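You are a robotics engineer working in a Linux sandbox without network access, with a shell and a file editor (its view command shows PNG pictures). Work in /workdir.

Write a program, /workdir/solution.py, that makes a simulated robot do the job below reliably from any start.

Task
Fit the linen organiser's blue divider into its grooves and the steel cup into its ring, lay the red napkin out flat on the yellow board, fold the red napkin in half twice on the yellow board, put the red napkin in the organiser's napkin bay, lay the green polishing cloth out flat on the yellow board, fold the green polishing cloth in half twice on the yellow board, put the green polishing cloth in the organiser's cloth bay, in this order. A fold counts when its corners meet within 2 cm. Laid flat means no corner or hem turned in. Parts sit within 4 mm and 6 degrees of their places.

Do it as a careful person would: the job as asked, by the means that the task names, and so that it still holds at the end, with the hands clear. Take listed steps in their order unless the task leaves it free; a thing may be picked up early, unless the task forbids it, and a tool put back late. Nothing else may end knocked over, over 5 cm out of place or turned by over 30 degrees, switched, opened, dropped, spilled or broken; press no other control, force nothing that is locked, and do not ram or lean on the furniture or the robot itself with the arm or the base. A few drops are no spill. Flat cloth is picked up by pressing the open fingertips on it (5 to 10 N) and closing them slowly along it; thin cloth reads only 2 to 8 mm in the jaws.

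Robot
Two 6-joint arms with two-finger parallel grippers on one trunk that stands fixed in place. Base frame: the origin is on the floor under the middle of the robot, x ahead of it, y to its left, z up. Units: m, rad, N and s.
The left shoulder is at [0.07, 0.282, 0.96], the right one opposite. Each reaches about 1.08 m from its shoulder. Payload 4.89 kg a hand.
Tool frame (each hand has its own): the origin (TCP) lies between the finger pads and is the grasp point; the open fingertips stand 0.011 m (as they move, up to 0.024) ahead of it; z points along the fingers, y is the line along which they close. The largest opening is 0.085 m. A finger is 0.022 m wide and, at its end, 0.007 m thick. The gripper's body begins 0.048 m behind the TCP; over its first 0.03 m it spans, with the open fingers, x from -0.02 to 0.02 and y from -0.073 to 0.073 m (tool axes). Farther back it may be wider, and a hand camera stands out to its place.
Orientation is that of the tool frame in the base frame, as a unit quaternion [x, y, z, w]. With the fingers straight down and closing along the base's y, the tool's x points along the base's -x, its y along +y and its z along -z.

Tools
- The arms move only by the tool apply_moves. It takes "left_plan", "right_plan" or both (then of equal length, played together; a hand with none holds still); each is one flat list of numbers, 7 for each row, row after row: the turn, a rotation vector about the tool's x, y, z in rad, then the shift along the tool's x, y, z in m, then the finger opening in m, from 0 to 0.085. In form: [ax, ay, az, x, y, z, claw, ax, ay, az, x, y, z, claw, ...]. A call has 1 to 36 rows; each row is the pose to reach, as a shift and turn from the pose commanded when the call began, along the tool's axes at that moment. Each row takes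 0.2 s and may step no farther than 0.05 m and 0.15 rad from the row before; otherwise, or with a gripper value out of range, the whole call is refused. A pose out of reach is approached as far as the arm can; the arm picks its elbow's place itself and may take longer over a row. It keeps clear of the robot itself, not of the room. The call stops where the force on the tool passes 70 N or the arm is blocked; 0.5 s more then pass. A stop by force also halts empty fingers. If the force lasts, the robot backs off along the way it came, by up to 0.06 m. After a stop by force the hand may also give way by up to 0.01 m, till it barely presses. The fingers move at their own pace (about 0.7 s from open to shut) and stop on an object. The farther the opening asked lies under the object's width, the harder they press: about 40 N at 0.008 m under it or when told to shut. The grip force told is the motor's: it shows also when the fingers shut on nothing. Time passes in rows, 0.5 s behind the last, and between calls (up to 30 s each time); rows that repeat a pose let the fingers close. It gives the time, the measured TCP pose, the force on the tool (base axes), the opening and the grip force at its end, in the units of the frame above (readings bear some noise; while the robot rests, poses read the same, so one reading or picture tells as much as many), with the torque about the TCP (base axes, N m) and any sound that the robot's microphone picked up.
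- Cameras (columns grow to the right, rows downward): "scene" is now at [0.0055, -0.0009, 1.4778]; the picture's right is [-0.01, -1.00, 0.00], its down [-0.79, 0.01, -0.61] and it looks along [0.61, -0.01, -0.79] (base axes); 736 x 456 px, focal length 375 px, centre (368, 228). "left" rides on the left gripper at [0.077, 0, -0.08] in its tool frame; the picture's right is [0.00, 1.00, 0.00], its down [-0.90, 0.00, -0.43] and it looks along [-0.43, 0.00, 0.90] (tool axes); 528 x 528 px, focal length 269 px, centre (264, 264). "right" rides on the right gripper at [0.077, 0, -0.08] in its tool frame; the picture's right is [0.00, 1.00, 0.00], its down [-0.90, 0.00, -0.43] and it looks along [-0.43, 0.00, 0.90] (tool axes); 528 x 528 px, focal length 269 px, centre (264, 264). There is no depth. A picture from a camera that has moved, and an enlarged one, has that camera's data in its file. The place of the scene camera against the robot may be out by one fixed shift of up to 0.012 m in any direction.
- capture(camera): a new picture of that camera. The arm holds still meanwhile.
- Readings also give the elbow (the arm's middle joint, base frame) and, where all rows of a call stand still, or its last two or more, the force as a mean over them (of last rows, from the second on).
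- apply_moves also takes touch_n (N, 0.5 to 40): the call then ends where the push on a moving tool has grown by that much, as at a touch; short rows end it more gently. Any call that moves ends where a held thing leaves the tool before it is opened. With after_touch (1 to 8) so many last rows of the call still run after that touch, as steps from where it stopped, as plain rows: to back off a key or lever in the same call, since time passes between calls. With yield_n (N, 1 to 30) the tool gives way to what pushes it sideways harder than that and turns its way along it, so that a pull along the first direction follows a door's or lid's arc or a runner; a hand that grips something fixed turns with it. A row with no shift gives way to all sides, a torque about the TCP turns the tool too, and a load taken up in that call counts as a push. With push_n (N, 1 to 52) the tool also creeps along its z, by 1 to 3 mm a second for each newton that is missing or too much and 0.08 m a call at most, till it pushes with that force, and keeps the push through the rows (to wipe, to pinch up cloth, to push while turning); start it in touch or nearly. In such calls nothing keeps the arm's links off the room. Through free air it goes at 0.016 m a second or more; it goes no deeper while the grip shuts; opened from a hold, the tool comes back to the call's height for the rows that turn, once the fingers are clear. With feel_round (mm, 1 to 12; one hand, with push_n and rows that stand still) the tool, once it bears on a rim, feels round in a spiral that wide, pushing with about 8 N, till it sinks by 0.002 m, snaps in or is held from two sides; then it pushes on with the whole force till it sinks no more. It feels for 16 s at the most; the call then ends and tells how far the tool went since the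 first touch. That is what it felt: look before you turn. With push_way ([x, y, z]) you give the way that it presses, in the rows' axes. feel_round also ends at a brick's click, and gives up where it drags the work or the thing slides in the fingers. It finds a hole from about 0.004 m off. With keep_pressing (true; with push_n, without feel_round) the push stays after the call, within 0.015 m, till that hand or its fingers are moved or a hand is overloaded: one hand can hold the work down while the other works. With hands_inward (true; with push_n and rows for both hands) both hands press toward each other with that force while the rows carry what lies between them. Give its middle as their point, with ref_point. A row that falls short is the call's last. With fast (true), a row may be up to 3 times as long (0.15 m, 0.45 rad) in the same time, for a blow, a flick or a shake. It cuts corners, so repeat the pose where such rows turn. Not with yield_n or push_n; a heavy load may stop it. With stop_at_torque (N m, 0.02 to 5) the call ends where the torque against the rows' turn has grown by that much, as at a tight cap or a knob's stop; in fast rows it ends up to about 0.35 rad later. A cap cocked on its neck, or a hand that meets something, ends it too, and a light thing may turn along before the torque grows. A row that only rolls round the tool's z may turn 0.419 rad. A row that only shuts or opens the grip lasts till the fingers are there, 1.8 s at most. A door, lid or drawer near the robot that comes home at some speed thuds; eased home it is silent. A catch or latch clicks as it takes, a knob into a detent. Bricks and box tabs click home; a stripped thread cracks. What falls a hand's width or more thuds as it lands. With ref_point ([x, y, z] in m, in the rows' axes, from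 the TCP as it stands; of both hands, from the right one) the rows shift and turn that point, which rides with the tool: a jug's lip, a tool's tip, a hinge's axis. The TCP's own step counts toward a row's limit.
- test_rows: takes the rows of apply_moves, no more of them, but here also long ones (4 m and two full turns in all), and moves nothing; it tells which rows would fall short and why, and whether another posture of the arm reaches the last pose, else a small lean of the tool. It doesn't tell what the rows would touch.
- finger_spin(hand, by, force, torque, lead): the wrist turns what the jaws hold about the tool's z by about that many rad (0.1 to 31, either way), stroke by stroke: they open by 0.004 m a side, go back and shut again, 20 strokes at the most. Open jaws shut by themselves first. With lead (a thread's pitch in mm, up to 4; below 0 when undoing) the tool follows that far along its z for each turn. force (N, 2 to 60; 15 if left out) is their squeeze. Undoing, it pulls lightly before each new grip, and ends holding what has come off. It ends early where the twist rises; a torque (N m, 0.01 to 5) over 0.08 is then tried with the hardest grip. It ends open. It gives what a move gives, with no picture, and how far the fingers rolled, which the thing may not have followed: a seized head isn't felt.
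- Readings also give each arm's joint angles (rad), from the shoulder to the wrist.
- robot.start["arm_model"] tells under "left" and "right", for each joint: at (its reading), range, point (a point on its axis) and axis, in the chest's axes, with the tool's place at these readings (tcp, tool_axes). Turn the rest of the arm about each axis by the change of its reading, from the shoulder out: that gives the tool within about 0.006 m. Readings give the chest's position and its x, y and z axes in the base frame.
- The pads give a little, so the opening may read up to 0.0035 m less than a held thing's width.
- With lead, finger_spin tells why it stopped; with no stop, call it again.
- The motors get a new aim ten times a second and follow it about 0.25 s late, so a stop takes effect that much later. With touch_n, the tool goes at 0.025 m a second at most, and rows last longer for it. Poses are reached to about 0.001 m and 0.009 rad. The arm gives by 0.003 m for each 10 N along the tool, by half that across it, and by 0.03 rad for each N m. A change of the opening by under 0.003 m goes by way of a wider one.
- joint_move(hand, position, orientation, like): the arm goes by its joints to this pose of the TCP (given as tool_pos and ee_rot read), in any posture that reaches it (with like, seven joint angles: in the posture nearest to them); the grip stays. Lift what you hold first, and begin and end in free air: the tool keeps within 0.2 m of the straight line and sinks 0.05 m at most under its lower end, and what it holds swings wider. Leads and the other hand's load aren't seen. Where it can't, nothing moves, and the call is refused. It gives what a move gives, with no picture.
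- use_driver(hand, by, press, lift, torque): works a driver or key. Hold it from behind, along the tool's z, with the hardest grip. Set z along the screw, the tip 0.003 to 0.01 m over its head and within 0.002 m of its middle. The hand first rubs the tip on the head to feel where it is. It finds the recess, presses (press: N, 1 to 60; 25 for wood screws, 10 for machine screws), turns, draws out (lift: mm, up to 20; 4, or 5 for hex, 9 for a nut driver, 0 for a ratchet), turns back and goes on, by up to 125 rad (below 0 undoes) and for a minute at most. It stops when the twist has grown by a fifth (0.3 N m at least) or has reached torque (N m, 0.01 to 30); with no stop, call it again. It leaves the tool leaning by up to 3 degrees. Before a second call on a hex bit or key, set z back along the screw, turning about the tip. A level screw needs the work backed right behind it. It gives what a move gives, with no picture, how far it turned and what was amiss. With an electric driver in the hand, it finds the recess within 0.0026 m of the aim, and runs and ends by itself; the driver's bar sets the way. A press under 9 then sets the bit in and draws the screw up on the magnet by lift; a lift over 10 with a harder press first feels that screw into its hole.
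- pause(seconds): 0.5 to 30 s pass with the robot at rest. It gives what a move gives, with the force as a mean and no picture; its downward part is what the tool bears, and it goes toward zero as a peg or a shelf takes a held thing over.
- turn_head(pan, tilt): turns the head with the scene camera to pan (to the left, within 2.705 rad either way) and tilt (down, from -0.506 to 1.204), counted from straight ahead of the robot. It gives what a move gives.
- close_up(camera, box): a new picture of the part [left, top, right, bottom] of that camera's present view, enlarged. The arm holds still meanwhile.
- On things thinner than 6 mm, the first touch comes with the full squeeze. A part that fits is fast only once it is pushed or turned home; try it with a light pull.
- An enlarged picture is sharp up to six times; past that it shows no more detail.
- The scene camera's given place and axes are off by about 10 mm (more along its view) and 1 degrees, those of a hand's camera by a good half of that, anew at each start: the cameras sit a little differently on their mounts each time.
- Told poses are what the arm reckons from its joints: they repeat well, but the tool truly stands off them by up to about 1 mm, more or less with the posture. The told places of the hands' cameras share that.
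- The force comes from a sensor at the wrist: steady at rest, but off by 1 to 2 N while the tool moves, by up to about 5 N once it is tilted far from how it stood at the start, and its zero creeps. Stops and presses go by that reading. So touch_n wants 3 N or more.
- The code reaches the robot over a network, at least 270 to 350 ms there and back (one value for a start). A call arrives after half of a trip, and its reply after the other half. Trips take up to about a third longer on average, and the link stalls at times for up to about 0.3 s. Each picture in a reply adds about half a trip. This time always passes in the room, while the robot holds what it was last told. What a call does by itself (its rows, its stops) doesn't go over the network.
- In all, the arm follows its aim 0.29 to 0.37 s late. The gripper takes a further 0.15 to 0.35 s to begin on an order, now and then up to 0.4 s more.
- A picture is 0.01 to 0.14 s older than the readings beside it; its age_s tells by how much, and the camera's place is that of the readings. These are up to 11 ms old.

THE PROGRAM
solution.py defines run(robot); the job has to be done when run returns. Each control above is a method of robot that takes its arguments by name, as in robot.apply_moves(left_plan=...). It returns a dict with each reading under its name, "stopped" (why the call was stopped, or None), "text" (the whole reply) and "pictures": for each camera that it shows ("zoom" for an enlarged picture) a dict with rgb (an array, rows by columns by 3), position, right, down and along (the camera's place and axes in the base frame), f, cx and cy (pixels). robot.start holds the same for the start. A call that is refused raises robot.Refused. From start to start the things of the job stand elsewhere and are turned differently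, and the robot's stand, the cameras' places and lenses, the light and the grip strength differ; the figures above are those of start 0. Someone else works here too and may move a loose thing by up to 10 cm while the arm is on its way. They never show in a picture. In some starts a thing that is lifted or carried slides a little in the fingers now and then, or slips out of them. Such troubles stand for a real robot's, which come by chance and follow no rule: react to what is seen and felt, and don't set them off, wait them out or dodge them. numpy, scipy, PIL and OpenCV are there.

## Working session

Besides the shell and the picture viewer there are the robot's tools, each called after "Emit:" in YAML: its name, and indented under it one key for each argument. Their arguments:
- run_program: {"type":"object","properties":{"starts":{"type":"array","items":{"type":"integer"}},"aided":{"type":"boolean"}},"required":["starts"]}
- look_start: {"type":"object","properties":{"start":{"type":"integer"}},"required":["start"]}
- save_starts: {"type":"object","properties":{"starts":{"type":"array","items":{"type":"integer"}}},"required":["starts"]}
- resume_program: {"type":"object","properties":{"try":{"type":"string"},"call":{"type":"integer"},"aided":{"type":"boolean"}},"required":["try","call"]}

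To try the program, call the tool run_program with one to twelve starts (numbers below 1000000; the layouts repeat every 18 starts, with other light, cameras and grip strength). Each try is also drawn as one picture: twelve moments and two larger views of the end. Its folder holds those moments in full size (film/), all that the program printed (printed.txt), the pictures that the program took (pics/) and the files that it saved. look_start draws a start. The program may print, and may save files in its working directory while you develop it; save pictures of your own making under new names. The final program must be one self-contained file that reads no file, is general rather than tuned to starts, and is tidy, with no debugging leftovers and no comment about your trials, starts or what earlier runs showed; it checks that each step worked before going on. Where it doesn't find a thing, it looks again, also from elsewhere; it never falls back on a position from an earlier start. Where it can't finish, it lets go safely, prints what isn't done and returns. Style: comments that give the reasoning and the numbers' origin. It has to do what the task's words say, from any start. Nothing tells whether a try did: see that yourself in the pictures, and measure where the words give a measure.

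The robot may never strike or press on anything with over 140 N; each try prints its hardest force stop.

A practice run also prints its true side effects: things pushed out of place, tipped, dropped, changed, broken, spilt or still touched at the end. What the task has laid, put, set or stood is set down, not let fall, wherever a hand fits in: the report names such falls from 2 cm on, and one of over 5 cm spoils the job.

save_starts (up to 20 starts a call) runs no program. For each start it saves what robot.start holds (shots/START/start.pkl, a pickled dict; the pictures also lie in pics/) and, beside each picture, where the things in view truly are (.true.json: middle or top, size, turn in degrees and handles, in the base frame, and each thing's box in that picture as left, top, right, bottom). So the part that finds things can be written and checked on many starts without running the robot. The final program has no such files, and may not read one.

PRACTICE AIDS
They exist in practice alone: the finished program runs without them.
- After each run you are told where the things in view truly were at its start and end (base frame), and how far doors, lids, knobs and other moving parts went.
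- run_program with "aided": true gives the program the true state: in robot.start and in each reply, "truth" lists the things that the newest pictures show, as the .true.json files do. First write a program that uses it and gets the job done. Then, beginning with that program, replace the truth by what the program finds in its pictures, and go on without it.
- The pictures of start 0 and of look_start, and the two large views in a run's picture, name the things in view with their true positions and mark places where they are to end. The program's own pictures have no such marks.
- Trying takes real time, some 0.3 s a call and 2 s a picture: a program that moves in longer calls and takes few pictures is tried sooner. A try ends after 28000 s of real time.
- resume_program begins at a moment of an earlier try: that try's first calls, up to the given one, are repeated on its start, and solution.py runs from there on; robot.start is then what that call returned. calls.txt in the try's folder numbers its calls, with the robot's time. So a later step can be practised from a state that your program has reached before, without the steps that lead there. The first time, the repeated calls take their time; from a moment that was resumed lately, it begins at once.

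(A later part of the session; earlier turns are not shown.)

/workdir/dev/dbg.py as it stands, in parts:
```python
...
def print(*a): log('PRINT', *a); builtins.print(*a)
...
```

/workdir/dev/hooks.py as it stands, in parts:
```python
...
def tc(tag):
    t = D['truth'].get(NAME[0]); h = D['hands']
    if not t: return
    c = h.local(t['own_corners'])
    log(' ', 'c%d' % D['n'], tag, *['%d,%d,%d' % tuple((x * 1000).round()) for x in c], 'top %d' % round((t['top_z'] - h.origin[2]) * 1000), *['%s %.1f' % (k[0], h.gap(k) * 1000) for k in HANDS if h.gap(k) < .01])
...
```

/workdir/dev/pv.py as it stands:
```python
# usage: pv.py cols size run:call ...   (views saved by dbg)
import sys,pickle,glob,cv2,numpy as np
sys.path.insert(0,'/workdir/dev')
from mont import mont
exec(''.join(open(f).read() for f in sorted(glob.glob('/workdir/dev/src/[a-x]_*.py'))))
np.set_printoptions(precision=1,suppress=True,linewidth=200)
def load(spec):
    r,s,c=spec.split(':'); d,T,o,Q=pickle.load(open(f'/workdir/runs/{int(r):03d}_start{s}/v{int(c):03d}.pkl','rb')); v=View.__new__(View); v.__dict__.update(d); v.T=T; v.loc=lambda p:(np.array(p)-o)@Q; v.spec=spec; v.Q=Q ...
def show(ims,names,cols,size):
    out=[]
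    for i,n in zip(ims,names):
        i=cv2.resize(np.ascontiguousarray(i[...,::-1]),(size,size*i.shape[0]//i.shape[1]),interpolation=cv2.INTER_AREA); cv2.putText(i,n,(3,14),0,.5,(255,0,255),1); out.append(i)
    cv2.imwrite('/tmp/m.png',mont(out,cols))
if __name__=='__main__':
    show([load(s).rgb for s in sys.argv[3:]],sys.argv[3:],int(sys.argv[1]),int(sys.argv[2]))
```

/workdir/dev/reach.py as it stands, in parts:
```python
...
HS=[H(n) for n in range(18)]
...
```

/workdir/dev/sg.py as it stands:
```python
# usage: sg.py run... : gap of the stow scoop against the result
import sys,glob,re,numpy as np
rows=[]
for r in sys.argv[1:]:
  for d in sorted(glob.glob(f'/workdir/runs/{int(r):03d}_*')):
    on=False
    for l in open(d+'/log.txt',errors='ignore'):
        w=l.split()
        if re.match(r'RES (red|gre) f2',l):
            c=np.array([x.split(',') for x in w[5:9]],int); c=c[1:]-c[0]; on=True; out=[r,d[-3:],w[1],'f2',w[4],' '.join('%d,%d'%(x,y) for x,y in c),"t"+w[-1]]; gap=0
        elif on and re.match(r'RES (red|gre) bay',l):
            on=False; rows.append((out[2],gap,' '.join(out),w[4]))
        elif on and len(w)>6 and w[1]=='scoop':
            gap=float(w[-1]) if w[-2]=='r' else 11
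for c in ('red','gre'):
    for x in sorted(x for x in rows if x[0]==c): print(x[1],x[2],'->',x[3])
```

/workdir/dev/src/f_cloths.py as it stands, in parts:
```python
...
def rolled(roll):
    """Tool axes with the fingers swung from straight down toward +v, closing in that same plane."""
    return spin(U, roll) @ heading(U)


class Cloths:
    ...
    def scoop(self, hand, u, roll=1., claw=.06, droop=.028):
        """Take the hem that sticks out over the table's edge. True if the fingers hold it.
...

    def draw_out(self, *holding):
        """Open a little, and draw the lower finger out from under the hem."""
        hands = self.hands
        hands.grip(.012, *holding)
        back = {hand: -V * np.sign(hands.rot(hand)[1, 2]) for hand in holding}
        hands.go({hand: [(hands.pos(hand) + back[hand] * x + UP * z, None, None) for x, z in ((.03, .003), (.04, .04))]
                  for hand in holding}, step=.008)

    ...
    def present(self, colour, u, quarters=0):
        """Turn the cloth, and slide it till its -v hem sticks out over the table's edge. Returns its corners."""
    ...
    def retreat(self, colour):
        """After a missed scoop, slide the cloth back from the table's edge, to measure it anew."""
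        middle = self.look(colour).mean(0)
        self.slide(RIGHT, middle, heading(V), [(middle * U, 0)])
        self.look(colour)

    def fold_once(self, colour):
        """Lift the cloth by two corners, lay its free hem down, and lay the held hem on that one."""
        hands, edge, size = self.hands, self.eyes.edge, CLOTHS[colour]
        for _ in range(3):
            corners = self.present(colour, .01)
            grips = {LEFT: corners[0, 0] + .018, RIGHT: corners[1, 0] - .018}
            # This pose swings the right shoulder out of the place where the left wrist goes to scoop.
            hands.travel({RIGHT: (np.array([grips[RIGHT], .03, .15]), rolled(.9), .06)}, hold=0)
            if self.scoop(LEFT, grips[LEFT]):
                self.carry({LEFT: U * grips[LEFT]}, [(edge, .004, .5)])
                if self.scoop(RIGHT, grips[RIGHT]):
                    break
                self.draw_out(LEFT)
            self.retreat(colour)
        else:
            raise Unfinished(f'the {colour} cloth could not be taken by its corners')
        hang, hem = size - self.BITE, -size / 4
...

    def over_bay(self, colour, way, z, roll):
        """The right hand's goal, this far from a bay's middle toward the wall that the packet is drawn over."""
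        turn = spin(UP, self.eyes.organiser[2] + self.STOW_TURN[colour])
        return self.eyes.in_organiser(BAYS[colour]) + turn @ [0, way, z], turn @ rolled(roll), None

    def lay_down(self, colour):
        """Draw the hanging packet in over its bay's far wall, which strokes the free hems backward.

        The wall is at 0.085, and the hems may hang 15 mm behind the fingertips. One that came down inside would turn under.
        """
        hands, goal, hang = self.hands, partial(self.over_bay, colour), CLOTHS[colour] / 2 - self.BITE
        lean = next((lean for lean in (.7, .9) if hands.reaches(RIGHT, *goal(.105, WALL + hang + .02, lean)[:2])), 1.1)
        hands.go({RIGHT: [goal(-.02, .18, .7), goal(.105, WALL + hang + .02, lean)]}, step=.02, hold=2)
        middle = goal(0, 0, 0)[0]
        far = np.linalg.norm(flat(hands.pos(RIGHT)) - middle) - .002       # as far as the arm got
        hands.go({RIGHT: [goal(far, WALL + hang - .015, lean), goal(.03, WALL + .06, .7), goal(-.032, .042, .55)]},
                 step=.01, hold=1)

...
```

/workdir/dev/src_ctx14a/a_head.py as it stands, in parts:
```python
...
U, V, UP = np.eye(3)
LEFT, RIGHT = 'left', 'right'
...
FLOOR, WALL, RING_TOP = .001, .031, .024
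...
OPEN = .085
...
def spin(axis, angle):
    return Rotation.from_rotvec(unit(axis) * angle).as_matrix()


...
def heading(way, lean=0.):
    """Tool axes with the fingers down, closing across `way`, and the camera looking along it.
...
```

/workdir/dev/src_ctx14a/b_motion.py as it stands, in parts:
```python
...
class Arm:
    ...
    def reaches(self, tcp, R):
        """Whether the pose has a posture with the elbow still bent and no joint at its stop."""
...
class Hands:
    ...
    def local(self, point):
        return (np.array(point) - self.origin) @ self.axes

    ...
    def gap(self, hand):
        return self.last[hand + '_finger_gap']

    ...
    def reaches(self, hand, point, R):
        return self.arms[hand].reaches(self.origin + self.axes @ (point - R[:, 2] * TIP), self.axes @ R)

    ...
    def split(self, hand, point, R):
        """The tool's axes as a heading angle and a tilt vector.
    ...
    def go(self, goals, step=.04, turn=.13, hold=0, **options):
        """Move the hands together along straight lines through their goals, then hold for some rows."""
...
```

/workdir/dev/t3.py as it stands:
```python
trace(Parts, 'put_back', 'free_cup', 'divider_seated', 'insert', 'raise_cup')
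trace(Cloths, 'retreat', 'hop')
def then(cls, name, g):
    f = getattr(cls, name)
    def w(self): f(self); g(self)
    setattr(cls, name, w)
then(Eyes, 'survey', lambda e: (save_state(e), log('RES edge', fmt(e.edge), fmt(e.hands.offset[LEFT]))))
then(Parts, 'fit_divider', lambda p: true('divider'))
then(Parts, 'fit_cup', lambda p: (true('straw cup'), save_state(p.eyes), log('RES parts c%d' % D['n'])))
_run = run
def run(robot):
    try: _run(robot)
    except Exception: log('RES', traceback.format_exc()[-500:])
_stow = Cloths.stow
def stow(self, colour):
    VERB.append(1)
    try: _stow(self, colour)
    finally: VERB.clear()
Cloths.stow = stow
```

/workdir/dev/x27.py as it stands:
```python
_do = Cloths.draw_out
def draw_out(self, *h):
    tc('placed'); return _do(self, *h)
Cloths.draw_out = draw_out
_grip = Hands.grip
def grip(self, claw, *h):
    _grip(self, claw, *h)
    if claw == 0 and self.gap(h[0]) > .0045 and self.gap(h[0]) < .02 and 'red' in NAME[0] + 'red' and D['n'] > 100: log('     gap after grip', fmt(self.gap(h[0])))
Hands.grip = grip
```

```bash
cd /workdir/dev; python3 sg.py 85 90 84 83 82 81 > /tmp/sg.txt; python3 - <<'EOF'
import numpy as np
R={'red':[],'gre':[]}
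for l in open('/tmp/sg.txt'):
    w=l.split()
    c=[list(map(int,x.split(','))) for x in w[6:9]]
    R[w[3]].append([float(w[0]),int(w[1]),int(w[5]),*c[0],*c[1],*c[2],int(w[9][1:]),int(w[11])])
np.set_printoptions(precision=2,suppress=True,linewidth=200)
for k,a in R.items():
    a=np.array(a); print(k,len(a)); 
    b=a[(a[:,0]<5.5)&(a[:,0]>0)&(a[:,-1]<35)]
    for run in (81,82,83,84,85,90):
        x=b[b[:,1]==run]; print(run,len(x),x[:,2:].mean(0),x[:,2:].std(0)[[1,2,3,4,5,6,8]], sorted(x[:,-1].astype(int).tolist()))
    print(np.corrcoef(b[:,2:].T)[[-2,-1]])
EOF
```

```text
red 63
81 12 [ 8.83  1.5  -1.83 -2.67 -4.92  1.67 -1.17 31.33 11.25] [1.89 2.7  2.62 3.17 1.84 1.14 2.45] [8, 8, 8, 9, 11, 12, 12, 12, 12, 13, 14, 16]
82 10 [ 7.9  1.2 -0.2 -1.4 -3.3  2.4 -1.2 31.7 10.1] [2.09 1.94 3.14 3.23 1.2  1.47 1.97] [6, 9, 9, 9, 9, 11, 11, 12, 12, 13]
83 9 [10.89  3.78 -1.44 -0.67 -5.67  3.89 -0.22 29.33 11.89] [6.   1.34 4.11 2.11 1.73 1.69 2.47] [9, 10, 10, 10, 11, 12, 13, 16, 16]
84 11 [ 9.18  8.09  3.55  5.27  0.73  4.27 -0.45 33.55 11.91] [1.88 1.97 1.76 2.99 1.21 1.62 1.62] [10, 10, 10, 10, 12, 12, 13, 13, 13, 13, 15]
85 8 [10.    7.62  3.    4.62  0.5   1.25 -1.88 32.12 12.5 ] [2.64 3.32 0.99 3.   0.97 1.45 2.96] [9, 9, 10, 12, 13, 14, 15, 18]
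90 11 [ 8.73  6.55  1.91  5.   -0.27  2.36 -2.18 31.64 12.09] [2.1  2.35 1.65 3.74 1.72 1.53 1.88] [8, 10, 11, 12, 12, 12, 12, 13, 14, 14, 15]
[[-0.02  0.18  0.15  0.07  0.31 -0.14  0.26  1.   -0.13]
 [ 0.59  0.41  0.08  0.25 -0.07 -0.23 -0.2  -0.13  1.  ]]
gre 62
81 12 [12.25  3.92 -0.58  0.17 -4.42  4.58  3.17 28.67 17.83] [1.71 3.25 4.54 3.23 2.06 2.23 6.89] [10, 12, 12, 13, 13, 15, 16, 16, 23, 24, 27, 33]
82 10 [10.2  4.1 -0.9  0.  -3.5  3.6  0.9 29.9 17.4] [3.56 3.27 4.98 3.23 3.07 1.14 5.39] [12, 13, 13, 13, 14, 16, 19, 22, 23, 29]
83 8 [12.12  6.5   1.5  -0.25 -1.38  3.75  2.25 35.   18.  ] [4.24 3.   5.29 4.3  4.41 3.63 4.64] [13, 14, 15, 16, 17, 18, 24, 27]
84 9 [15.44 -1.33  0.   -3.78 -5.11  9.    0.67 27.44 22.78] [2.31 3.62 1.23 4.41 2.16 1.49 4.59] [15, 18, 19, 23, 23, 24, 25, 27, 31]
85 9 [ 9.89  7.78  2.67  6.33  0.56  4.44 -2.44 25.89 14.56] [1.99 2.49 0.94 2.11 2.79 2.17 3.83] [8, 11, 14, 14, 14, 14, 15, 19, 22]
90 10 [10.8  8.4  2.9  6.9  1.1  3.9 -1.7 28.2 11.8] [2.94 3.51 0.94 3.11 2.02 2.1  3.03] [7, 10, 10, 10, 11, 11, 12, 13, 16, 18]
[[ 0.07  0.24  0.15 -0.23  0.14 -0.17  0.36  1.    0.18]
 [ 0.62 -0.5  -0.15 -0.72 -0.42  0.42  0.41  0.18  1.  ]]
```

```bash
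cd /workdir/dev; cat reach.py | head -50; grep -n "LAY gre 0" ../runs/090_*/log.txt ../runs/085_*/log.txt | cut -c1-120; grep -c "out of reach" ../runs/090_*/log.txt
```

```text
import sys; sys.path.insert(0,'/workdir/dev')
from pv import *
import json
def H(n):
    class R: start=pickle.load(open(f'/workdir/shots/{n}/start.pkl','rb'))
    h=Hands(R); t=[x for x in json.load(open(f'/workdir/shots/{n}/pics/000_scene.true.json'))['things'] if x['name']=='yellow board'][0]
    h.origin=np.array(t['centre'] if 'centre' in t else t['top']); h.axes=spin(UP,-np.pi/4); return h
HS=[H(n) for n in range(18)]
def rolled(cam,way,a): return spin(np.cross(-UP,way),a)@heading(cam)
def chk(tag,hand,p,R):
    bad=[n for n,h in enumerate(HS) if not h.reaches(hand,np.array(p,float),R)]
    print(tag,hand,p,'bad',bad)
def ik(h,hand,point,R):
    arm=h.arms[hand]; tcp=h.origin+h.axes@(point-R[:,2]*TIP); R=h.axes@R; angles=arm.rest.copy()
    for _ in range(60):
        at,turned,points,axes=arm.forward(angles)
        error=np.r_[tcp-at,Rotation.from_matrix(R@turned.T).as_rotvec()*.3]
        if np.linalg.norm(error)<3e-4: return angles,h.local(points),axes@h.axes
        J=np.c_[np.cross(axes,at-points),axes*.3].T
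        step=J.T@np.linalg.solve(J@J.T+1e-4*np.eye(6),error); angles+=step*min(1,.5/np.abs(step).max()); angles[2]=max(angles[2],.02)
def rolled(cam,way,a,lean=0): return spin(np.cross(-UP,way),a)@heading(cam,lean)
def balls(h,hand,point,R):
    s=ik(h,hand,np.array(point,float),R)
    if s is None: return None
    a,p,ax=s; wc=np.array(point)-R[:,2]*WRIST; n=unit(p[1]-p[0]); out=[]
    for A,B,r in ((p[0]-UP*.15,p[0],.07),(p[0],p[1]+n*.02,.06),(p[1],p[2]+n*.131,.055),(p[2]+n*.15,p[2],.055),(p[2],p[3],.04),(p[3]-n*.02,p[4],.04),(p[4]-unit(wc-p[4])*.01,wc,.04),(wc-R[:,2]*.02,point-R[:,2]*.09,.042)):
        out+=[np.r_[A+(B-A)*t,r] for t in np.linspace(0,1,12)]
    return np.array(out),a
def clear(h,l,r):
    A=balls(h,LEFT,*l); B=balls(h,RIGHT,*r)
    if A is None or B is None or not h.reaches(LEFT,np.array(l[0]),l[1]) or not h.reaches(RIGHT,np.array(r[0]),r[1]): return -9
    A,B=A[0],B[0]; return (np.linalg.norm(A[:,None,:3]-B[None,:,:3],axis=2)-A[:,None,3]-B[None,:,3]).min()
def path(h,hand,a,b,n=12):
    s=h.split(hand,*a); c=h.split(hand,*b)-s; out=[]
    for part in np.linspace(0,1,n):
        angle,*tilt=s+c*part; out.append((a[0]+(b[0]-a[0])*part,Rotation.from_rotvec(tilt).as_matrix()@heading([np.cos(angle),np.sin(angle)])))
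    return out
../runs/090_start180/log.txt:81:LAY gre 0 wall c332 12 -6,2 5,5 -1,1 end 92
../runs/090_start188/log.txt:83:LAY gre 0 wall c341 9 -5,8 2,8 -1,1 end 98
../runs/090_start200/log.txt:79:LAY gre 0 wall c324 10 -6,4 4,2 -3,-4 end 91
../runs/090_start202/log.txt:78:LAY gre 0 wall c332 7 -6,1 1,3 -2,-1 end 95
../runs/090_start205/log.txt:81:LAY gre 0 wall c353 17 -5,2 3,4 -11,-6 end 89
../runs/090_start206/log.txt:82:LAY gre 0 wall c326 27 -13,24 -7,25 -14,17 end 81
../runs/090_start208/log.txt:81:LAY gre 0 wall c325 11 -11,2 -1,6 -2,2 end 95
../runs/090_start211/log.txt:82:LAY gre 0 wall c350 11 -11,1 -6,5 -10,1 end 91
../runs/090_start214/log.txt:85:LAY gre 0 wall c334 12 -7,3 4,6 2,-1 end 87
../runs/090_start215/log.txt:80:LAY gre 0 wall c312 16 -16,1 -11,3 -16,-3 end 86
../runs/090_start216/log.txt:82:LAY gre 0 wall c351 11 -7,4 4,6 1,0 end 93
../runs/090_start217/log.txt:76:LAY gre 0 wall c320 18 -6,1 2,2 -11,-10 end 89
../runs/085_start176/log.txt:89:LAY gre 0 wall c330 13 -11,6 -9,4 -13,0 end 95
../runs/085_start182/log.txt:88:LAY gre 0 wall c324 14 -11,7 -10,6 -13,1 end 95
../runs/085_start184/log.txt:87:LAY gre 0 wall c329 22 -22,5 -18,6 -22,1 end 96
../runs/085_start185/log.txt:94:LAY gre 0 wall c320 13 -7,11 -3,11 -6,6 end 94
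../runs/085_start186/log.txt:92:LAY gre 0 wall c316 12 -9,4 2,5 -3,-1 end 94
../runs/085_start187/log.txt:91:LAY gre 0 wall c327 15 -13,5 -9,3 -15,-1 end 90
../runs/085_start191/log.txt:87:LAY gre 0 wall c339 20 -20,3 -17,4 -20,-1 end 86
../runs/085_start192/log.txt:88:LAY gre 0 wall c328 8 -8,2 -1,4 -4,-3 end 93
../runs/085_start199/log.txt:86:LAY gre 0 wall c320 14 -14,3 -8,3 -11,0 end 91
../runs/090_start180/log.txt:0
../runs/090_start188/log.txt:2
../runs/090_start200/log.txt:0
../runs/090_start202/log.txt:0
../runs/090_start205/log.txt:1
../runs/090_start206/log.txt:1
../runs/090_start208/log.txt:1
../runs/090_start211/log.txt:0
../runs/090_start214/log.txt:4
../runs/090_start215/log.txt:0
../runs/090_start216/log.txt:0
../runs/090_start217/log.txt:0
```

```bash
cd /workdir/dev; cat > r2.py <<'EOF'
import reach as Rr
from reach import *
import importlib
def rl(roll): return spin(U, roll) @ heading(U)
for n,h in enumerate(HS):
    out=[]
    for lean in (.7,.9,1.1,1.3,1.45):
        ok=[w for w in np.arange(.05,.16,.005) if h.reaches(RIGHT,np.array([.26,.037+.087+w,.162]),rl(lean))]
        out.append(round(max(ok,default=0)*1000))
    print(n,out, h.local(h.arms[RIGHT].points[0]).round(2))
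EOF
python3 r2.py; grep -n "out of reach" ../runs/090_start{188,206,208,214,205}/log.txt | cut -c1-200
```

```text
0 [95, 120, 135, 125, 100] [-0.2 -0.7  0.2]
1 [70, 100, 110, 105, 85] [-0.2 -0.8  0.2]
2 [120, 150, 155, 155, 135] [-0.2 -0.7  0.2]
3 [145, 155, 155, 155, 155] [-0.1 -0.7  0.2]
4 [155, 155, 155, 155, 155] [-0.2 -0.7  0.2]
5 [155, 155, 155, 155, 155] [-0.3 -0.6  0.2]
6 [115, 145, 155, 150, 135] [-0.1 -0.8  0.2]
7 [155, 155, 155, 155, 155] [-0.3 -0.6  0.2]
8 [0, 70, 80, 70, 50] [-0.2 -0.8  0.2]
9 [70, 100, 110, 105, 85] [-0.2 -0.8  0.2]
10 [0, 75, 85, 80, 60] [-0.1 -0.8  0.2]
11 [155, 155, 155, 155, 155] [-0.2 -0.6  0.2]
12 [145, 155, 155, 155, 155] [-0.1 -0.7  0.2]
13 [95, 125, 135, 130, 110] [-0.1 -0.8  0.2]
14 [95, 125, 135, 125, 100] [-0.2 -0.7  0.2]
15 [145, 155, 155, 155, 155] [-0.1 -0.7  0.2]
16 [155, 155, 155, 155, 155] [-0.2 -0.6  0.2]
17 [120, 145, 155, 150, 135] [-0.1 -0.8  0.2]
../runs/090_start188/log.txt:5:     c88 TEXT left hand out of reach, approached as far as the arm can: row 3 (row 3: joint 3 at its end (1 is at the shoulder); short by 0.01 m and 0.0 rad)
../runs/090_start188/log.txt:82:     c340 TEXT right hand out of reach, approached as far as the arm can: row 23 (row 23: joint 3 at its end (1 is at the shoulder); short by 0.013 m and 0.035 rad)
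../runs/090_start206/log.txt:81:     c325 TEXT right hand out of reach, approached as far as the arm can: row 23 (row 23: joint 3 at its end (1 is at the shoulder); short by 0.015 m and 0.052 rad)
../runs/090_start208/log.txt:80:     c324 TEXT right hand out of reach, approached as far as the arm can: row 23 (row 23: joint 3 at its end (1 is at the shoulder); short by 0.011 m and 0.035 rad)
../runs/090_start214/log.txt:41:     c222 TEXT right hand out of reach, approached as far as the arm can: row 19 (row 19: the arm would meet the robot's body; short by 0.017 m and 0.0 rad)
../runs/090_start214/log.txt:42:     c224 TEXT right hand out of reach, approached as far as the arm can: row 8 (row 8: the arm would meet the robot's body; short by 0.003 m and 0.0 rad)
../runs/090_start214/log.txt:80:     c328 TEXT right hand out of reach, approached as far as the arm can: row 19 (row 19: the arm would meet the robot's body; short by 0.008 m and 0.0 rad)
../runs/090_start214/log.txt:81:     c330 TEXT right hand out of reach, approached as far as the arm can: row 8 (row 8: the arm would meet the robot's body; short by 0.004 m and 0.0 rad)
../runs/090_start205/log.txt:2:     c39 TEXT left hand out of reach, approached as far as the arm can: row 11 (row 11: joint 3 at its end (1 is at the shoulder); short by 0.009 m and 0.0 rad)
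```

```bash
cd /workdir/dev; cat > r2.py <<'EOF'
from reach import *
def rl(roll): return spin(U, roll) @ heading(U)
for n in (1,8,9,10):
    h=HS[n]; out=[]
    for lean,yaw in ((.9,-.2),(1.,-.15),(1.,-.2),(1.1,-.2),(1.,-.3),(1.1,-.3)):
        ok=[w for w in np.arange(.05,.16,.002) if h.reaches(RIGHT,np.array([.26,.037+.087+w,.162]),spin(UP,yaw)@rl(lean))]
        out.append(round(max(ok,default=0)*1000))
    print(n,out)
for n,h in enumerate(HS):
    print(n,[h.reaches(RIGHT,np.array([.26+.105,.037-.087,.157]),spin(UP,-np.pi/2)@rl(l)) for l in (.7,.9)],end=' ')
EOF
python3 r2.py
```

```text
1 [114, 120, 122, 128, 126, 130]
8 [88, 94, 96, 100, 100, 106]
9 [114, 120, 122, 128, 126, 130]
10 [86, 92, 94, 100, 96, 102]
0 [np.True_, np.True_] 1 [np.True_, np.True_] 2 [np.True_, np.True_] 3 [np.True_, np.True_] 4 [np.True_, np.True_] 5 [np.True_, np.True_] 6 [np.True_, np.True_] 7 [np.True_, np.True_] 8 [np.True_, np.True_] 9 [np.True_, np.True_] 10 [np.True_, np.True_] 11 [np.True_, np.True_] 12 [np.True_, np.True_] 13 [np.True_, np.True_] 14 [np.True_, np.True_] 15 [np.True_, np.True_] 16 [np.True_, np.True_] 17 [np.True_, np.True_] 
```

```bash
cd /workdir/dev; cp -r src src_ctx15a; python3 - <<'EOF'
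p='src/f_cloths.py'; s=open(p).read()
s=s.replace('''    def over_bay(self, colour, way, z, roll):''','''    def over_bay(self, colour, way, z, roll, swing=0.):''')
s=s.replace('''+ turn @ [0, way, z], turn @ rolled(roll), None''','''+ turn @ [0, way, z], spin(UP, swing) @ turn @ rolled(roll), None''')
s=s.replace('''        lean = next((lean for lean in (.7, .9) if hands.reaches(RIGHT, *goal(.105, WALL + hang + .02, lean)[:2])), 1.1)
        hands.go({RIGHT: [goal(-.02, .18, .7), goal(.105, WALL + hang + .02, lean)]}, step=.02, hold=2)
''','''        for stance in ((.7, 0), (.9, 0), (1.1, 0), (1.1, -.2)):     # each lies more in the arm's line, and reaches farther
            beyond = goal(.105, WALL + hang + .02, *stance)
            if hands.reaches(RIGHT, *beyond[:2]):
                break
        hands.go({RIGHT: [goal(-.02, .18, .7), beyond]}, step=.02, hold=2)
''')
s=s.replace('''goal(far, WALL + hang - .015, lean)''','''goal(far, WALL + hang - .015, *stance)''')
s=s.replace('''        for _ in range(3):
            grip = self.present(colour, .075)[:2, 0].mean()
            if self.scoop(RIGHT, grip, 1.2, OPEN, .015):
                break
            self.retreat(colour)
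''','''        # Four flat layers read under 5 mm. A fold that stands on edge in the jaws leaves the inner ones loose.
        for most in (.0058, .0058, OPEN):
            grip = self.present(colour, .075)[:2, 0].mean()
            if self.scoop(RIGHT, grip, 1.2, OPEN, .015):
                if hands.gap(RIGHT) < most:
                    break
                self.draw_out(RIGHT, claw=.03)
            self.retreat(colour)
''')
s=s.replace('''    def draw_out(self, *holding):''','''    def draw_out(self, *holding, claw=.012):''').replace("hands.grip(.012, *holding)","hands.grip(claw, *holding)")
open(p,'w').write(s)
p='x27.py'; s=open(p).read()
s=s.replace("def draw_out(self, *h):\n    tc('placed'); return _do(self, *h)","def draw_out(self, *h, **k):\n    tc('placed'); return _do(self, *h, **k)")
open(p,'w').write(s)
EOF
./mk.sh dbg.py hooks.py t3.py x26.py x27.py
```

```text
ok
```

Emit:
run_program:
  starts: [211,206,215,220,221,222,223,224,225,226,227,228]
  aided: true

```text
start 211: the program ran to its end; ended at 939 s after 371 calls; force stops 0; side effects: none; picture: runs/091_start211/film.png
truly, at the start (base frame, m): divider middle [0.826, 0.169, 0.773], turned -39.0 degrees; straw cup middle [0.732, 0.253, 0.775], turned 137.0 degrees; red napkin middle [0.433, 0.167, 0.739], its own corners [[0.251, 0.179, 0.734], [0.425, 0.002, 0.71], [0.605, 0.154, 0.746], [0.443, 0.341, 0.738]], 100% lying open; yellow board top [0.686, 0.025, 0.744], turned -45.0 degrees; organiser's napkin bay top [0.834, -0.194, 0.745], turned -45.0 degrees; green polishing cloth middle [0.593, 0.34, 0.739], its own corners [[0.408, 0.34, 0.721], [0.581, 0.156, 0.742], [0.774, 0.335, 0.741], [0.595, 0.504, 0.705]], 100% lying open; organiser's cloth bay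 top [0.957, -0.071, 0.745], turned -45.0 degrees; measure leaflet middle [0.92, 0.565, 0.873], turned 45.0 degrees
truly, at the end (base frame, m): divider middle [0.898, -0.133, 0.772], turned -45.0 degrees; straw cup middle [0.917, 0.051, 0.78], turned 141.0 degrees; red napkin middle [0.824, -0.193, 0.749], its own corners [[0.908, -0.201, 0.747], [0.907, -0.209, 0.748], [0.904, -0.197, 0.75], [0.903, -0.199, 0.746]], 28% lying open; yellow board top [0.686, 0.025, 0.744], turned -45.0 degrees; organiser's napkin bay top [0.835, -0.194, 0.745], turned -45.0 degrees; green polishing cloth middle [0.965, -0.074, 0.75], its own corners [[0.962, 0.016, 0.748], [0.967, 0.01, 0.749], [0.958, 0.012, 0.75], [0.963, 0.01, 0.746]], 27% lying open; organiser's cloth bay top [0.958, -0.071, 0.745], turned -45.0 degrees; linen organiser middle [0.876, -0.112, 0.757], turned -45.0 degrees

start 206: the program ran to its end; ended at 897 s after 332 calls; force stops 0; side effects: none; picture: runs/091_start206/film.png
truly, at the start (base frame, m): divider middle [0.911, 0.092, 0.773], turned -51.0 degrees; straw cup middle [0.788, 0.189, 0.775], turned 136.0 degrees; red napkin middle [0.517, 0.116, 0.74], its own corners [[0.341, 0.119, 0.717], [0.5, -0.06, 0.739], [0.69, 0.106, 0.741], [0.527, 0.288, 0.729]], 100% lying open; yellow board top [0.757, -0.045, 0.744], turned -45.0 degrees; organiser's napkin bay top [0.905, -0.264, 0.745], turned -45.0 degrees; green polishing cloth middle [0.656, 0.266, 0.739], its own corners [[0.473, 0.259, 0.716], [0.647, 0.082, 0.742], [0.837, 0.263, 0.741], [0.666, 0.436, 0.71]], 100% lying open; organiser's cloth bay top [1.028, -0.141, 0.745], turned -45.0 degrees; linen organiser middle [0.946, -0.182, 0.757], turned -45.0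 degrees; divider rest middle [0.911, 0.092, 0.75], turned -51.0 degrees
truly, at the end (base frame, m): divider middle [0.97, -0.203, 0.772], turned -45.0 degrees; straw cup middle [0.99, -0.017, 0.78], turned 125.0 degrees; red napkin middle [0.899, -0.259, 0.749], its own corners [[0.985, -0.257, 0.746], [0.983, -0.266, 0.747], [0.98, -0.261, 0.751], [0.978, -0.253, 0.746]], 27% lying open; yellow board top [0.757, -0.045, 0.744], turned -45.0 degrees; organiser's napkin bay top [0.907, -0.264, 0.745], turned -45.0 degrees; green polishing cloth middle [1.026, -0.147, 0.75], its own corners [[1.035, -0.059, 0.746], [1.027, -0.054, 0.748], [1.017, -0.058, 0.75], [1.044, -0.076, 0.746]], 30% lying open; organiser's cloth bay top [1.03, -0.141, 0.745], turned -45.0 degrees; linen organiser middle [0.948, -0.182, 0.757], turned -45.0 degrees

start 215: the program ran to its end; ended at 805 s after 313 calls; force stops 0; side effects: none; picture: runs/091_start215/film.png
truly, at the start (base frame, m): divider middle [0.798, 0.194, 0.773], turned -47.0 degrees; straw cup middle [0.711, 0.286, 0.775], turned 142.0 degrees; red napkin middle [0.392, 0.211, 0.739], its own corners [[0.22, 0.205, 0.712], [0.387, 0.042, 0.718], [0.565, 0.206, 0.741], [0.395, 0.385, 0.732]], 100% lying open; yellow board top [0.651, 0.061, 0.744], turned -45.0 degrees; organiser's napkin bay top [0.799, -0.158, 0.745], turned -45.0 degrees; green polishing cloth middle [0.551, 0.351, 0.741], its own corners [[0.361, 0.326, 0.742], [0.567, 0.167, 0.747], [0.73, 0.373, 0.741], [0.532, 0.524, 0.717]], 100% lying open; organiser's cloth bay top [0.922, -0.035, 0.745], turned -45.0 degrees; measure leaflet middle [0.885, 0.6, 0.873], turned 45.0 degrees; divider rest middle [0.798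, 0.194, 0.75], turned -47.0 degrees
truly, at the end (base frame, m): divider middle [0.86, -0.097, 0.772], turned -45.0 degrees; straw cup middle [0.881, 0.088, 0.78], turned 132.0 degrees; red napkin middle [0.783, -0.156, 0.75], its own corners [[0.871, -0.16, 0.747], [0.859, -0.17, 0.748], [0.864, -0.158, 0.749], [0.865, -0.155, 0.746]], 27% lying open; yellow board top [0.651, 0.061, 0.744], turned -45.0 degrees; organiser's napkin bay top [0.799, -0.158, 0.745], turned -45.0 degrees; green polishing cloth middle [0.926, -0.038, 0.75], its own corners [[0.922, 0.052, 0.748], [0.929, 0.049, 0.749], [0.923, 0.047, 0.75], [0.924, 0.047, 0.746]], 28% lying open; organiser's cloth bay top [0.922, -0.035, 0.745], turned -45.0 degrees; linen organiser middle [0.84, -0.076, 0.757], turned -45.0 degrees

start 220: the program ran to its end; ended at 868 s after 324 calls; force stops 0; side effects: none; picture: runs/091_start220/film.png
truly, at the start (base frame, m): divider middle [0.794, 0.06, 0.773], turned -46.0 degrees; straw cup middle [0.697, 0.147, 0.775], turned 146.0 degrees; red napkin middle [0.44, 0.053, 0.741], its own corners [[0.257, 0.052, 0.741], [0.434, -0.124, 0.74], [0.614, 0.053, 0.745], [0.437, 0.228, 0.741]], 100% lying open; yellow board top [0.651, -0.081, 0.744], turned -45.0 degrees; organiser's napkin bay top [0.799, -0.3, 0.745], turned -45.0 degrees; green polishing cloth middle [0.549, 0.229, 0.739], its own corners [[0.387, 0.23, 0.69], [0.514, 0.048, 0.741], [0.727, 0.202, 0.741], [0.571, 0.402, 0.718]], 99% lying open; organiser's cloth bay top [0.922, -0.177, 0.745], turned -45.0 degrees; measure leaflet middle [0.885, 0.459, 0.873], turned 45.0 degrees; divider rest middle [0.794, 0.06, 0.75], turned -46.0 degrees
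truly, at the end (base frame, m): divider middle [0.862, -0.239, 0.772], turned -45.0 degrees; straw cup middle [0.882, -0.055, 0.78], turned 134.0 degrees; red napkin middle [0.788, -0.294, 0.749], its own corners [[0.875, -0.292, 0.747], [0.872, -0.298, 0.747], [0.869, -0.293, 0.749], [0.867, -0.288, 0.746]], 28% lying open; yellow board top [0.651, -0.081, 0.744], turned -45.0 degrees; organiser's napkin bay top [0.799, -0.3, 0.745], turned -45.0 degrees; green polishing cloth middle [0.928, -0.18, 0.75], its own corners [[0.926, -0.09, 0.747], [0.933, -0.094, 0.749], [0.928, -0.095, 0.75], [0.929, -0.097, 0.746]], 27% lying open; organiser's cloth bay top [0.922, -0.177, 0.745], turned -45.0 degrees; linen organiser middle [0.84, -0.218, 0.757], turned -45.0 degrees

start 221: the program ran to its end; ended at 789 s after 317 calls; force stops 0; side effects: none; picture: runs/091_start221/film.png
truly, at the start (base frame, m): divider middle [0.833, -0.058, 0.773], turned -44.0 degrees; straw cup middle [0.792, 0.057, 0.775], turned -61.0 degrees; red napkin middle [0.436, -0.057, 0.739], its own corners [[0.256, -0.037, 0.73], [0.433, -0.208, 0.694], [0.607, -0.079, 0.748], [0.452, 0.116, 0.741]], 100% lying open; yellow board top [0.686, -0.187, 0.744], turned -45.0 degrees; organiser's napkin bay top [0.834, -0.406, 0.745], turned -45.0 degrees; green polishing cloth middle [0.574, 0.106, 0.74], its own corners [[0.385, 0.086, 0.733], [0.585, -0.077, 0.747], [0.754, 0.123, 0.741], [0.567, 0.275, 0.708]], 100% lying open; organiser's cloth bay top [0.957, -0.283, 0.745], turned -45.0 degrees; linen organiser middle [0.875, -0.324, 0.757], turned -45.0 degrees
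truly, at the end (base frame, m): divider middle [0.897, -0.345, 0.772], turned -45.0 degrees; straw cup middle [0.917, -0.16, 0.78], turned -77.0 degrees; red napkin middle [0.824, -0.401, 0.75], its own corners [[0.91, -0.398, 0.746], [0.905, -0.406, 0.748], [0.901, -0.396, 0.759], [0.902, -0.393, 0.746]], 28% lying open; yellow board top [0.686, -0.187, 0.744], turned -45.0 degrees; organiser's napkin bay top [0.835, -0.406, 0.745], turned -45.0 degrees; green polishing cloth middle [0.963, -0.287, 0.75], its own corners [[0.959, -0.196, 0.747], [0.965, -0.199, 0.748], [0.959, -0.201, 0.75], [0.962, -0.205, 0.746]], 27% lying open; organiser's cloth bay top [0.958, -0.283, 0.745], turned -45.0 degrees; linen organiser middle [0.875, -0.324, 0.757], turned -45.0 degrees

start 222: the program ran to its end; ended at 850 s after 318 calls; force stops 0; side effects: none; picture: runs/091_start222/film.png
truly, at the start (base frame, m): divider middle [0.799, 0.198, 0.773], turned -44.0 degrees; straw cup middle [0.707, 0.283, 0.775], turned 127.0 degrees; red napkin middle [0.408, 0.184, 0.739], its own corners [[0.239, 0.186, 0.706], [0.419, 0.014, 0.717], [0.58, 0.193, 0.748], [0.394, 0.358, 0.74]], 100% lying open; yellow board top [0.651, 0.061, 0.744], turned -45.0 degrees; organiser's napkin bay top [0.799, -0.158, 0.745], turned -45.0 degrees; green polishing cloth middle [0.553, 0.373, 0.739], its own corners [[0.373, 0.362, 0.711], [0.542, 0.189, 0.743], [0.733, 0.37, 0.741], [0.561, 0.546, 0.715]], 99% lying open; organiser's cloth bay top [0.922, -0.035, 0.745], turned -45.0 degrees; linen organiser middle [0.84, -0.076, 0.757], turned -45.0 degrees; divider rest middle [0.799, 0.198, 0.75], turned -44.0 degrees; measure leaflet middle [0.885, 0.6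, 0.873], turned 45.0 degrees
truly, at the end (base frame, m): divider middle [0.862, -0.095, 0.772], turned -45.0 degrees; straw cup middle [0.882, 0.089, 0.78], turned 118.0 degrees; red napkin middle [0.789, -0.153, 0.749], its own corners [[0.875, -0.153, 0.747], [0.873, -0.158, 0.747], [0.87, -0.153, 0.75], [0.869, -0.149, 0.746]], 28% lying open; yellow board top [0.651, 0.061, 0.744], turned -45.0 degrees; organiser's napkin bay top [0.8, -0.157, 0.745], turned -45.0 degrees; green polishing cloth middle [0.927, -0.039, 0.752], its own corners [[0.923, 0.05, 0.746], [0.925, 0.049, 0.747], [0.918, 0.047, 0.748], [0.938, 0.036, 0.746]], 27% lying open; organiser's cloth bay top [0.923, -0.034, 0.745], turned -45.0 degrees; linen organiser middle [0.841, -0.074, 0.757], turned -45.0 degrees

start 223: the program ran to its end; ended at 536 s after 219 calls; force stops 0; side effects: none; picture: runs/091_start223/film.png
truly, at the start (base frame, m): divider middle [0.829, -0.052, 0.773], turned -42.0 degrees; straw cup middle [0.739, 0.035, 0.775], turned 137.0 degrees; red napkin middle [0.437, -0.04, 0.739], its own corners [[0.266, -0.015, 0.711], [0.409, -0.199, 0.705], [0.606, -0.074, 0.749], [0.467, 0.133, 0.741]], 100% lying open; yellow board top [0.686, -0.187, 0.744], turned -45.0 degrees; organiser's napkin bay top [0.834, -0.406, 0.745], turned -45.0 degrees; green polishing cloth middle [0.591, 0.119, 0.74], its own corners [[0.413, 0.13, 0.707], [0.561, -0.063, 0.742], [0.771, 0.095, 0.741], [0.61, 0.292, 0.717]], 100% lying open; organiser's cloth bay top [0.957, -0.283, 0.745], turned -45.0 degrees; measure leaflet middle [0.92, 0.353, 0.873], turned 45.0 degrees; linen organiser middle [0.875, -0.324, 0.757], turned -45.0 degrees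; divider rest middle [0.829, -0.052, 0.75], turned -42.0 degrees; valve spring middle [0.969, -0.007, 0.763], turned 135.0 degrees; plunger middle [1.025, 0.049, 0.777], turned 135.0 degrees
truly, at the end (base frame, m): divider middle [0.897, -0.345, 0.772], turned -45.0 degrees; straw cup middle [0.841, -0.208, 0.769], turned -159.0 degrees; red napkin middle [0.437, -0.04, 0.739], its own corners [[0.266, -0.015, 0.711], [0.409, -0.199, 0.705], [0.606, -0.074, 0.749], [0.467, 0.133, 0.741]], 100% lying open; yellow board top [0.686, -0.187, 0.744], turned -45.0 degrees; organiser's napkin bay top [0.834, -0.406, 0.745], turned -45.0 degrees; green polishing cloth middle [0.591, 0.118, 0.74], its own corners [[0.414, 0.13, 0.707], [0.561, -0.063, 0.741], [0.77, 0.094, 0.741], [0.611, 0.291, 0.717]], 100% lying open; organiser's cloth bay top [0.957, -0.283, 0.745], turned -45.0 degrees; linen organiser middle [0.875, -0.324, 0.757], turned -45.0 degrees
Stopped: the cup would not go into its ring. Not done: fit the cup, lay out the red cloth, fold the red cloth, fold again the red cloth, put away the red cloth, lay out the green cloth, fold the green cloth, fold again the green cloth, put away the green cloth.

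start 224: the program ran to its end; ended at 1031 s after 391 calls; force stops 0; side effects: none; picture: runs/091_start224/film.png
truly, at the start (base frame, m): divider middle [0.911, 0.092, 0.773], turned -51.0 degrees; straw cup middle [0.788, 0.189, 0.775], turned 136.0 degrees; red napkin middle [0.517, 0.116, 0.74], its own corners [[0.341, 0.119, 0.717], [0.5, -0.06, 0.739], [0.69, 0.106, 0.741], [0.527, 0.288, 0.729]], 100% lying open; yellow board top [0.757, -0.045, 0.744], turned -45.0 degrees; organiser's napkin bay top [0.905, -0.264, 0.745], turned -45.0 degrees; green polishing cloth middle [0.656, 0.266, 0.739], its own corners [[0.473, 0.259, 0.716], [0.647, 0.082, 0.742], [0.837, 0.263, 0.741], [0.666, 0.436, 0.71]], 100% lying open; organiser's cloth bay top [1.028, -0.141, 0.745], turned -45.0 degrees
truly, at the end (base frame, m): divider middle [0.968, -0.203, 0.772], turned -45.0 degrees; straw cup middle [0.988, -0.017, 0.78], turned 124.0 degrees; red napkin middle [0.892, -0.26, 0.75], its own corners [[0.976, -0.269, 0.747], [0.976, -0.271, 0.747], [0.974, -0.26, 0.75], [0.97, -0.266, 0.746]], 30% lying open; yellow board top [0.757, -0.045, 0.744], turned -45.0 degrees; organiser's napkin bay top [0.905, -0.264, 0.745], turned -45.0 degrees; green polishing cloth middle [1.036, -0.138, 0.75], its own corners [[1.029, -0.047, 0.748], [1.037, -0.053, 0.75], [1.021, -0.055, 0.75], [1.031, -0.052, 0.746]], 28% lying open; organiser's cloth bay top [1.028, -0.141, 0.745], turned -45.0 degrees; linen organiser middle [0.946, -0.182, 0.757], turned -45.0 degrees

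start 225: the program ran to its end; ended at 873 s after 331 calls; force stops 0; side effects: none; picture: runs/091_start225/film.png
truly, at the start (base frame, m): divider middle [0.881, 0.128, 0.773], turned -49.0 degrees; straw cup middle [0.762, 0.244, 0.775], turned 134.0 degrees; red napkin middle [0.473, 0.136, 0.74], its own corners [[0.292, 0.144, 0.733], [0.462, -0.035, 0.721], [0.646, 0.126, 0.746], [0.481, 0.31, 0.736]], 100% lying open; yellow board top [0.721, -0.01, 0.744], turned -45.0 degrees; organiser's napkin bay top [0.87, -0.229, 0.745], turned -45.0 degrees; green polishing cloth middle [0.612, 0.293, 0.739], its own corners [[0.424, 0.276, 0.73], [0.62, 0.11, 0.745], [0.792, 0.307, 0.741], [0.611, 0.458, 0.703]], 99% lying open; organiser's cloth bay top [0.993, -0.106, 0.745], turned -45.0 degrees; measure leaflet middle [0.956, 0.529, 0.873], turned 45.0 degrees; linen organiser middle [0.91, -0.147, 0.757], turned -45.0 degrees; divider rest middle [0.881, 0.128, 0.75], turned -49.0 degrees
truly, at the end (base frame, m): divider middle [0.933, -0.169, 0.772], turned -45.0 degrees; straw cup middle [0.951, 0.016, 0.78], turned 138.0 degrees; red napkin middle [0.86, -0.229, 0.751], its own corners [[0.947, -0.23, 0.746], [0.94, -0.236, 0.747], [0.939, -0.229, 0.75], [0.938, -0.226, 0.746]], 26% lying open; yellow board top [0.721, -0.01, 0.744], turned -45.0 degrees; organiser's napkin bay top [0.87, -0.23, 0.745], turned -45.0 degrees; green polishing cloth middle [1.0, -0.106, 0.75], its own corners [[0.997, -0.014, 0.748], [1.003, -0.018, 0.749], [0.996, -0.022, 0.75], [0.998, -0.023, 0.746]], 28% lying open; organiser's cloth bay top [0.993, -0.107, 0.745], turned -45.0 degrees; linen organiser middle [0.911, -0.147, 0.757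], turned -45.0 degrees

start 226: the program ran to its end; ended at 872 s after 330 calls; force stops 0; side effects: none; picture: runs/091_start226/film.png
truly, at the start (base frame, m): divider middle [0.873, 0.197, 0.773], turned -35.0 degrees; straw cup middle [0.781, 0.291, 0.775], turned 131.0 degrees; red napkin middle [0.486, 0.181, 0.74], its own corners [[0.324, 0.174, 0.699], [0.504, 0.006, 0.732], [0.657, 0.204, 0.747], [0.459, 0.354, 0.74]], 100% lying open; yellow board top [0.721, 0.061, 0.744], turned -45.0 degrees; organiser's napkin bay top [0.87, -0.158, 0.745], turned -45.0 degrees; green polishing cloth middle [0.616, 0.353, 0.74], its own corners [[0.426, 0.345, 0.734], [0.615, 0.169, 0.746], [0.797, 0.359, 0.741], [0.61, 0.532, 0.724]], 100% lying open; organiser's cloth bay top [0.993, -0.035, 0.745], turned -45.0 degrees; measure leaflet middle [0.956, 0.6, 0.873], turned 45.0 degrees; linen organiser middle [0.91, -0.076, 0.757], turned -45.0 degrees
truly, at the end (base frame, m): divider middle [0.932, -0.098, 0.772], turned -45.0 degrees; straw cup middle [0.951, 0.087, 0.78], turned 133.0 degrees; red napkin middle [0.853, -0.152, 0.752], its own corners [[0.937, -0.16, 0.747], [0.934, -0.164, 0.748], [0.936, -0.158, 0.751], [0.925, -0.158, 0.746]], 26% lying open; yellow board top [0.721, 0.061, 0.744], turned -45.0 degrees; organiser's napkin bay top [0.87, -0.159, 0.745], turned -45.0 degrees; green polishing cloth middle [1.0, -0.045, 0.751], its own corners [[1.004, 0.046, 0.748], [1.011, 0.039, 0.749], [1.004, 0.039, 0.75], [1.004, 0.04, 0.746]], 27% lying open; organiser's cloth bay top [0.993, -0.036, 0.745], turned -45.0 degrees; linen organiser middle [0.911, -0.076, 0.757], turned -45.0 degrees

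start 227: the program ran to its end; ended at 833 s after 323 calls; force stops 0; side effects: none; picture: runs/091_start227/film.png
truly, at the start (base frame, m): divider middle [0.793, -0.017, 0.773], turned -44.0 degrees; straw cup middle [0.706, 0.089, 0.775], turned 134.0 degrees; red napkin middle [0.441, -0.019, 0.741], its own corners [[0.259, -0.011, 0.741], [0.426, -0.196, 0.739], [0.615, -0.029, 0.745], [0.447, 0.156, 0.741]], 100% lying open; yellow board top [0.651, -0.151, 0.744], turned -45.0 degrees; organiser's napkin bay top [0.799, -0.371, 0.745], turned -45.0 degrees; green polishing cloth middle [0.555, 0.155, 0.74], its own corners [[0.375, 0.159, 0.711], [0.534, -0.028, 0.742], [0.734, 0.139, 0.741], [0.565, 0.329, 0.718]], 100% lying open; organiser's cloth bay top [0.922, -0.247, 0.745], turned -45.0 degrees; linen organiser middle [0.84, -0.288, 0.757], turned -45.0 degrees; divider rest middle [0.793, -0.017, 0.75], turned -44.0 degrees
truly, at the end (base frame, m): divider middle [0.862, -0.309, 0.772], turned -45.0 degrees; straw cup middle [0.881, -0.123, 0.78], turned 122.0 degrees; red napkin middle [0.784, -0.368, 0.752], its own corners [[0.872, -0.374, 0.747], [0.864, -0.385, 0.748], [0.865, -0.375, 0.75], [0.86, -0.37, 0.746]], 27% lying open; yellow board top [0.651, -0.151, 0.744], turned -45.0 degrees; organiser's napkin bay top [0.799, -0.37, 0.745], turned -45.0 degrees; green polishing cloth middle [0.923, -0.245, 0.749], its own corners [[0.917, -0.152, 0.748], [0.921, -0.156, 0.749], [0.913, -0.164, 0.752], [0.919, -0.16, 0.746]], 28% lying open; organiser's cloth bay top [0.922, -0.247, 0.745], turned -45.0 degrees; linen organiser middle [0.84, -0.288, 0.757], turned -45.0 degrees

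start 228: the program ran to its end; ended at 862 s after 330 calls; force stops 0; side effects: none; picture: runs/091_start228/film.png
truly, at the start (base frame, m): divider middle [0.795, 0.131, 0.773], turned -45.0 degrees; straw cup middle [0.759, 0.242, 0.775], turned -103.0 degrees; red napkin middle [0.402, 0.125, 0.739], its own corners [[0.22, 0.147, 0.735], [0.391, -0.031, 0.699], [0.573, 0.101, 0.748], [0.421, 0.298, 0.741]], 100% lying open; yellow board top [0.651, -0.01, 0.744], turned -45.0 degrees; organiser's napkin bay top [0.799, -0.229, 0.745], turned -45.0 degrees; green polishing cloth middle [0.574, 0.277, 0.741], its own corners [[0.384, 0.278, 0.742], [0.566, 0.093, 0.749], [0.756, 0.274, 0.741], [0.573, 0.459, 0.736]], 100% lying open; organiser's cloth bay top [0.922, -0.106, 0.745], turned -45.0 degrees; linen organiser middle [0.84, -0.147, 0.757], turned -45.0 degrees; divider rest middle [0.795, 0.131, 0.75], turned -45.0 degrees
truly, at the end (base frame, m): divider middle [0.861, -0.167, 0.772], turned -45.0 degrees; straw cup middle [0.881, 0.018, 0.78], turned -96.0 degrees; red napkin middle [0.786, -0.225, 0.751], its own corners [[0.868, -0.224, 0.746], [0.87, -0.227, 0.747], [0.866, -0.221, 0.749], [0.863, -0.219, 0.746]], 28% lying open; yellow board top [0.651, -0.01, 0.744], turned -45.0 degrees; organiser's napkin bay top [0.799, -0.229, 0.745], turned -45.0 degrees; green polishing cloth middle [0.928, -0.107, 0.75], its own corners [[0.928, -0.017, 0.748], [0.933, -0.019, 0.749], [0.928, -0.022, 0.75], [0.929, -0.024, 0.746]], 29% lying open; organiser's cloth bay top [0.922, -0.106, 0.745], turned -45.0 degrees; linen organiser middle [0.84, -0.147, 0.757], turned -45.0 degrees
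```

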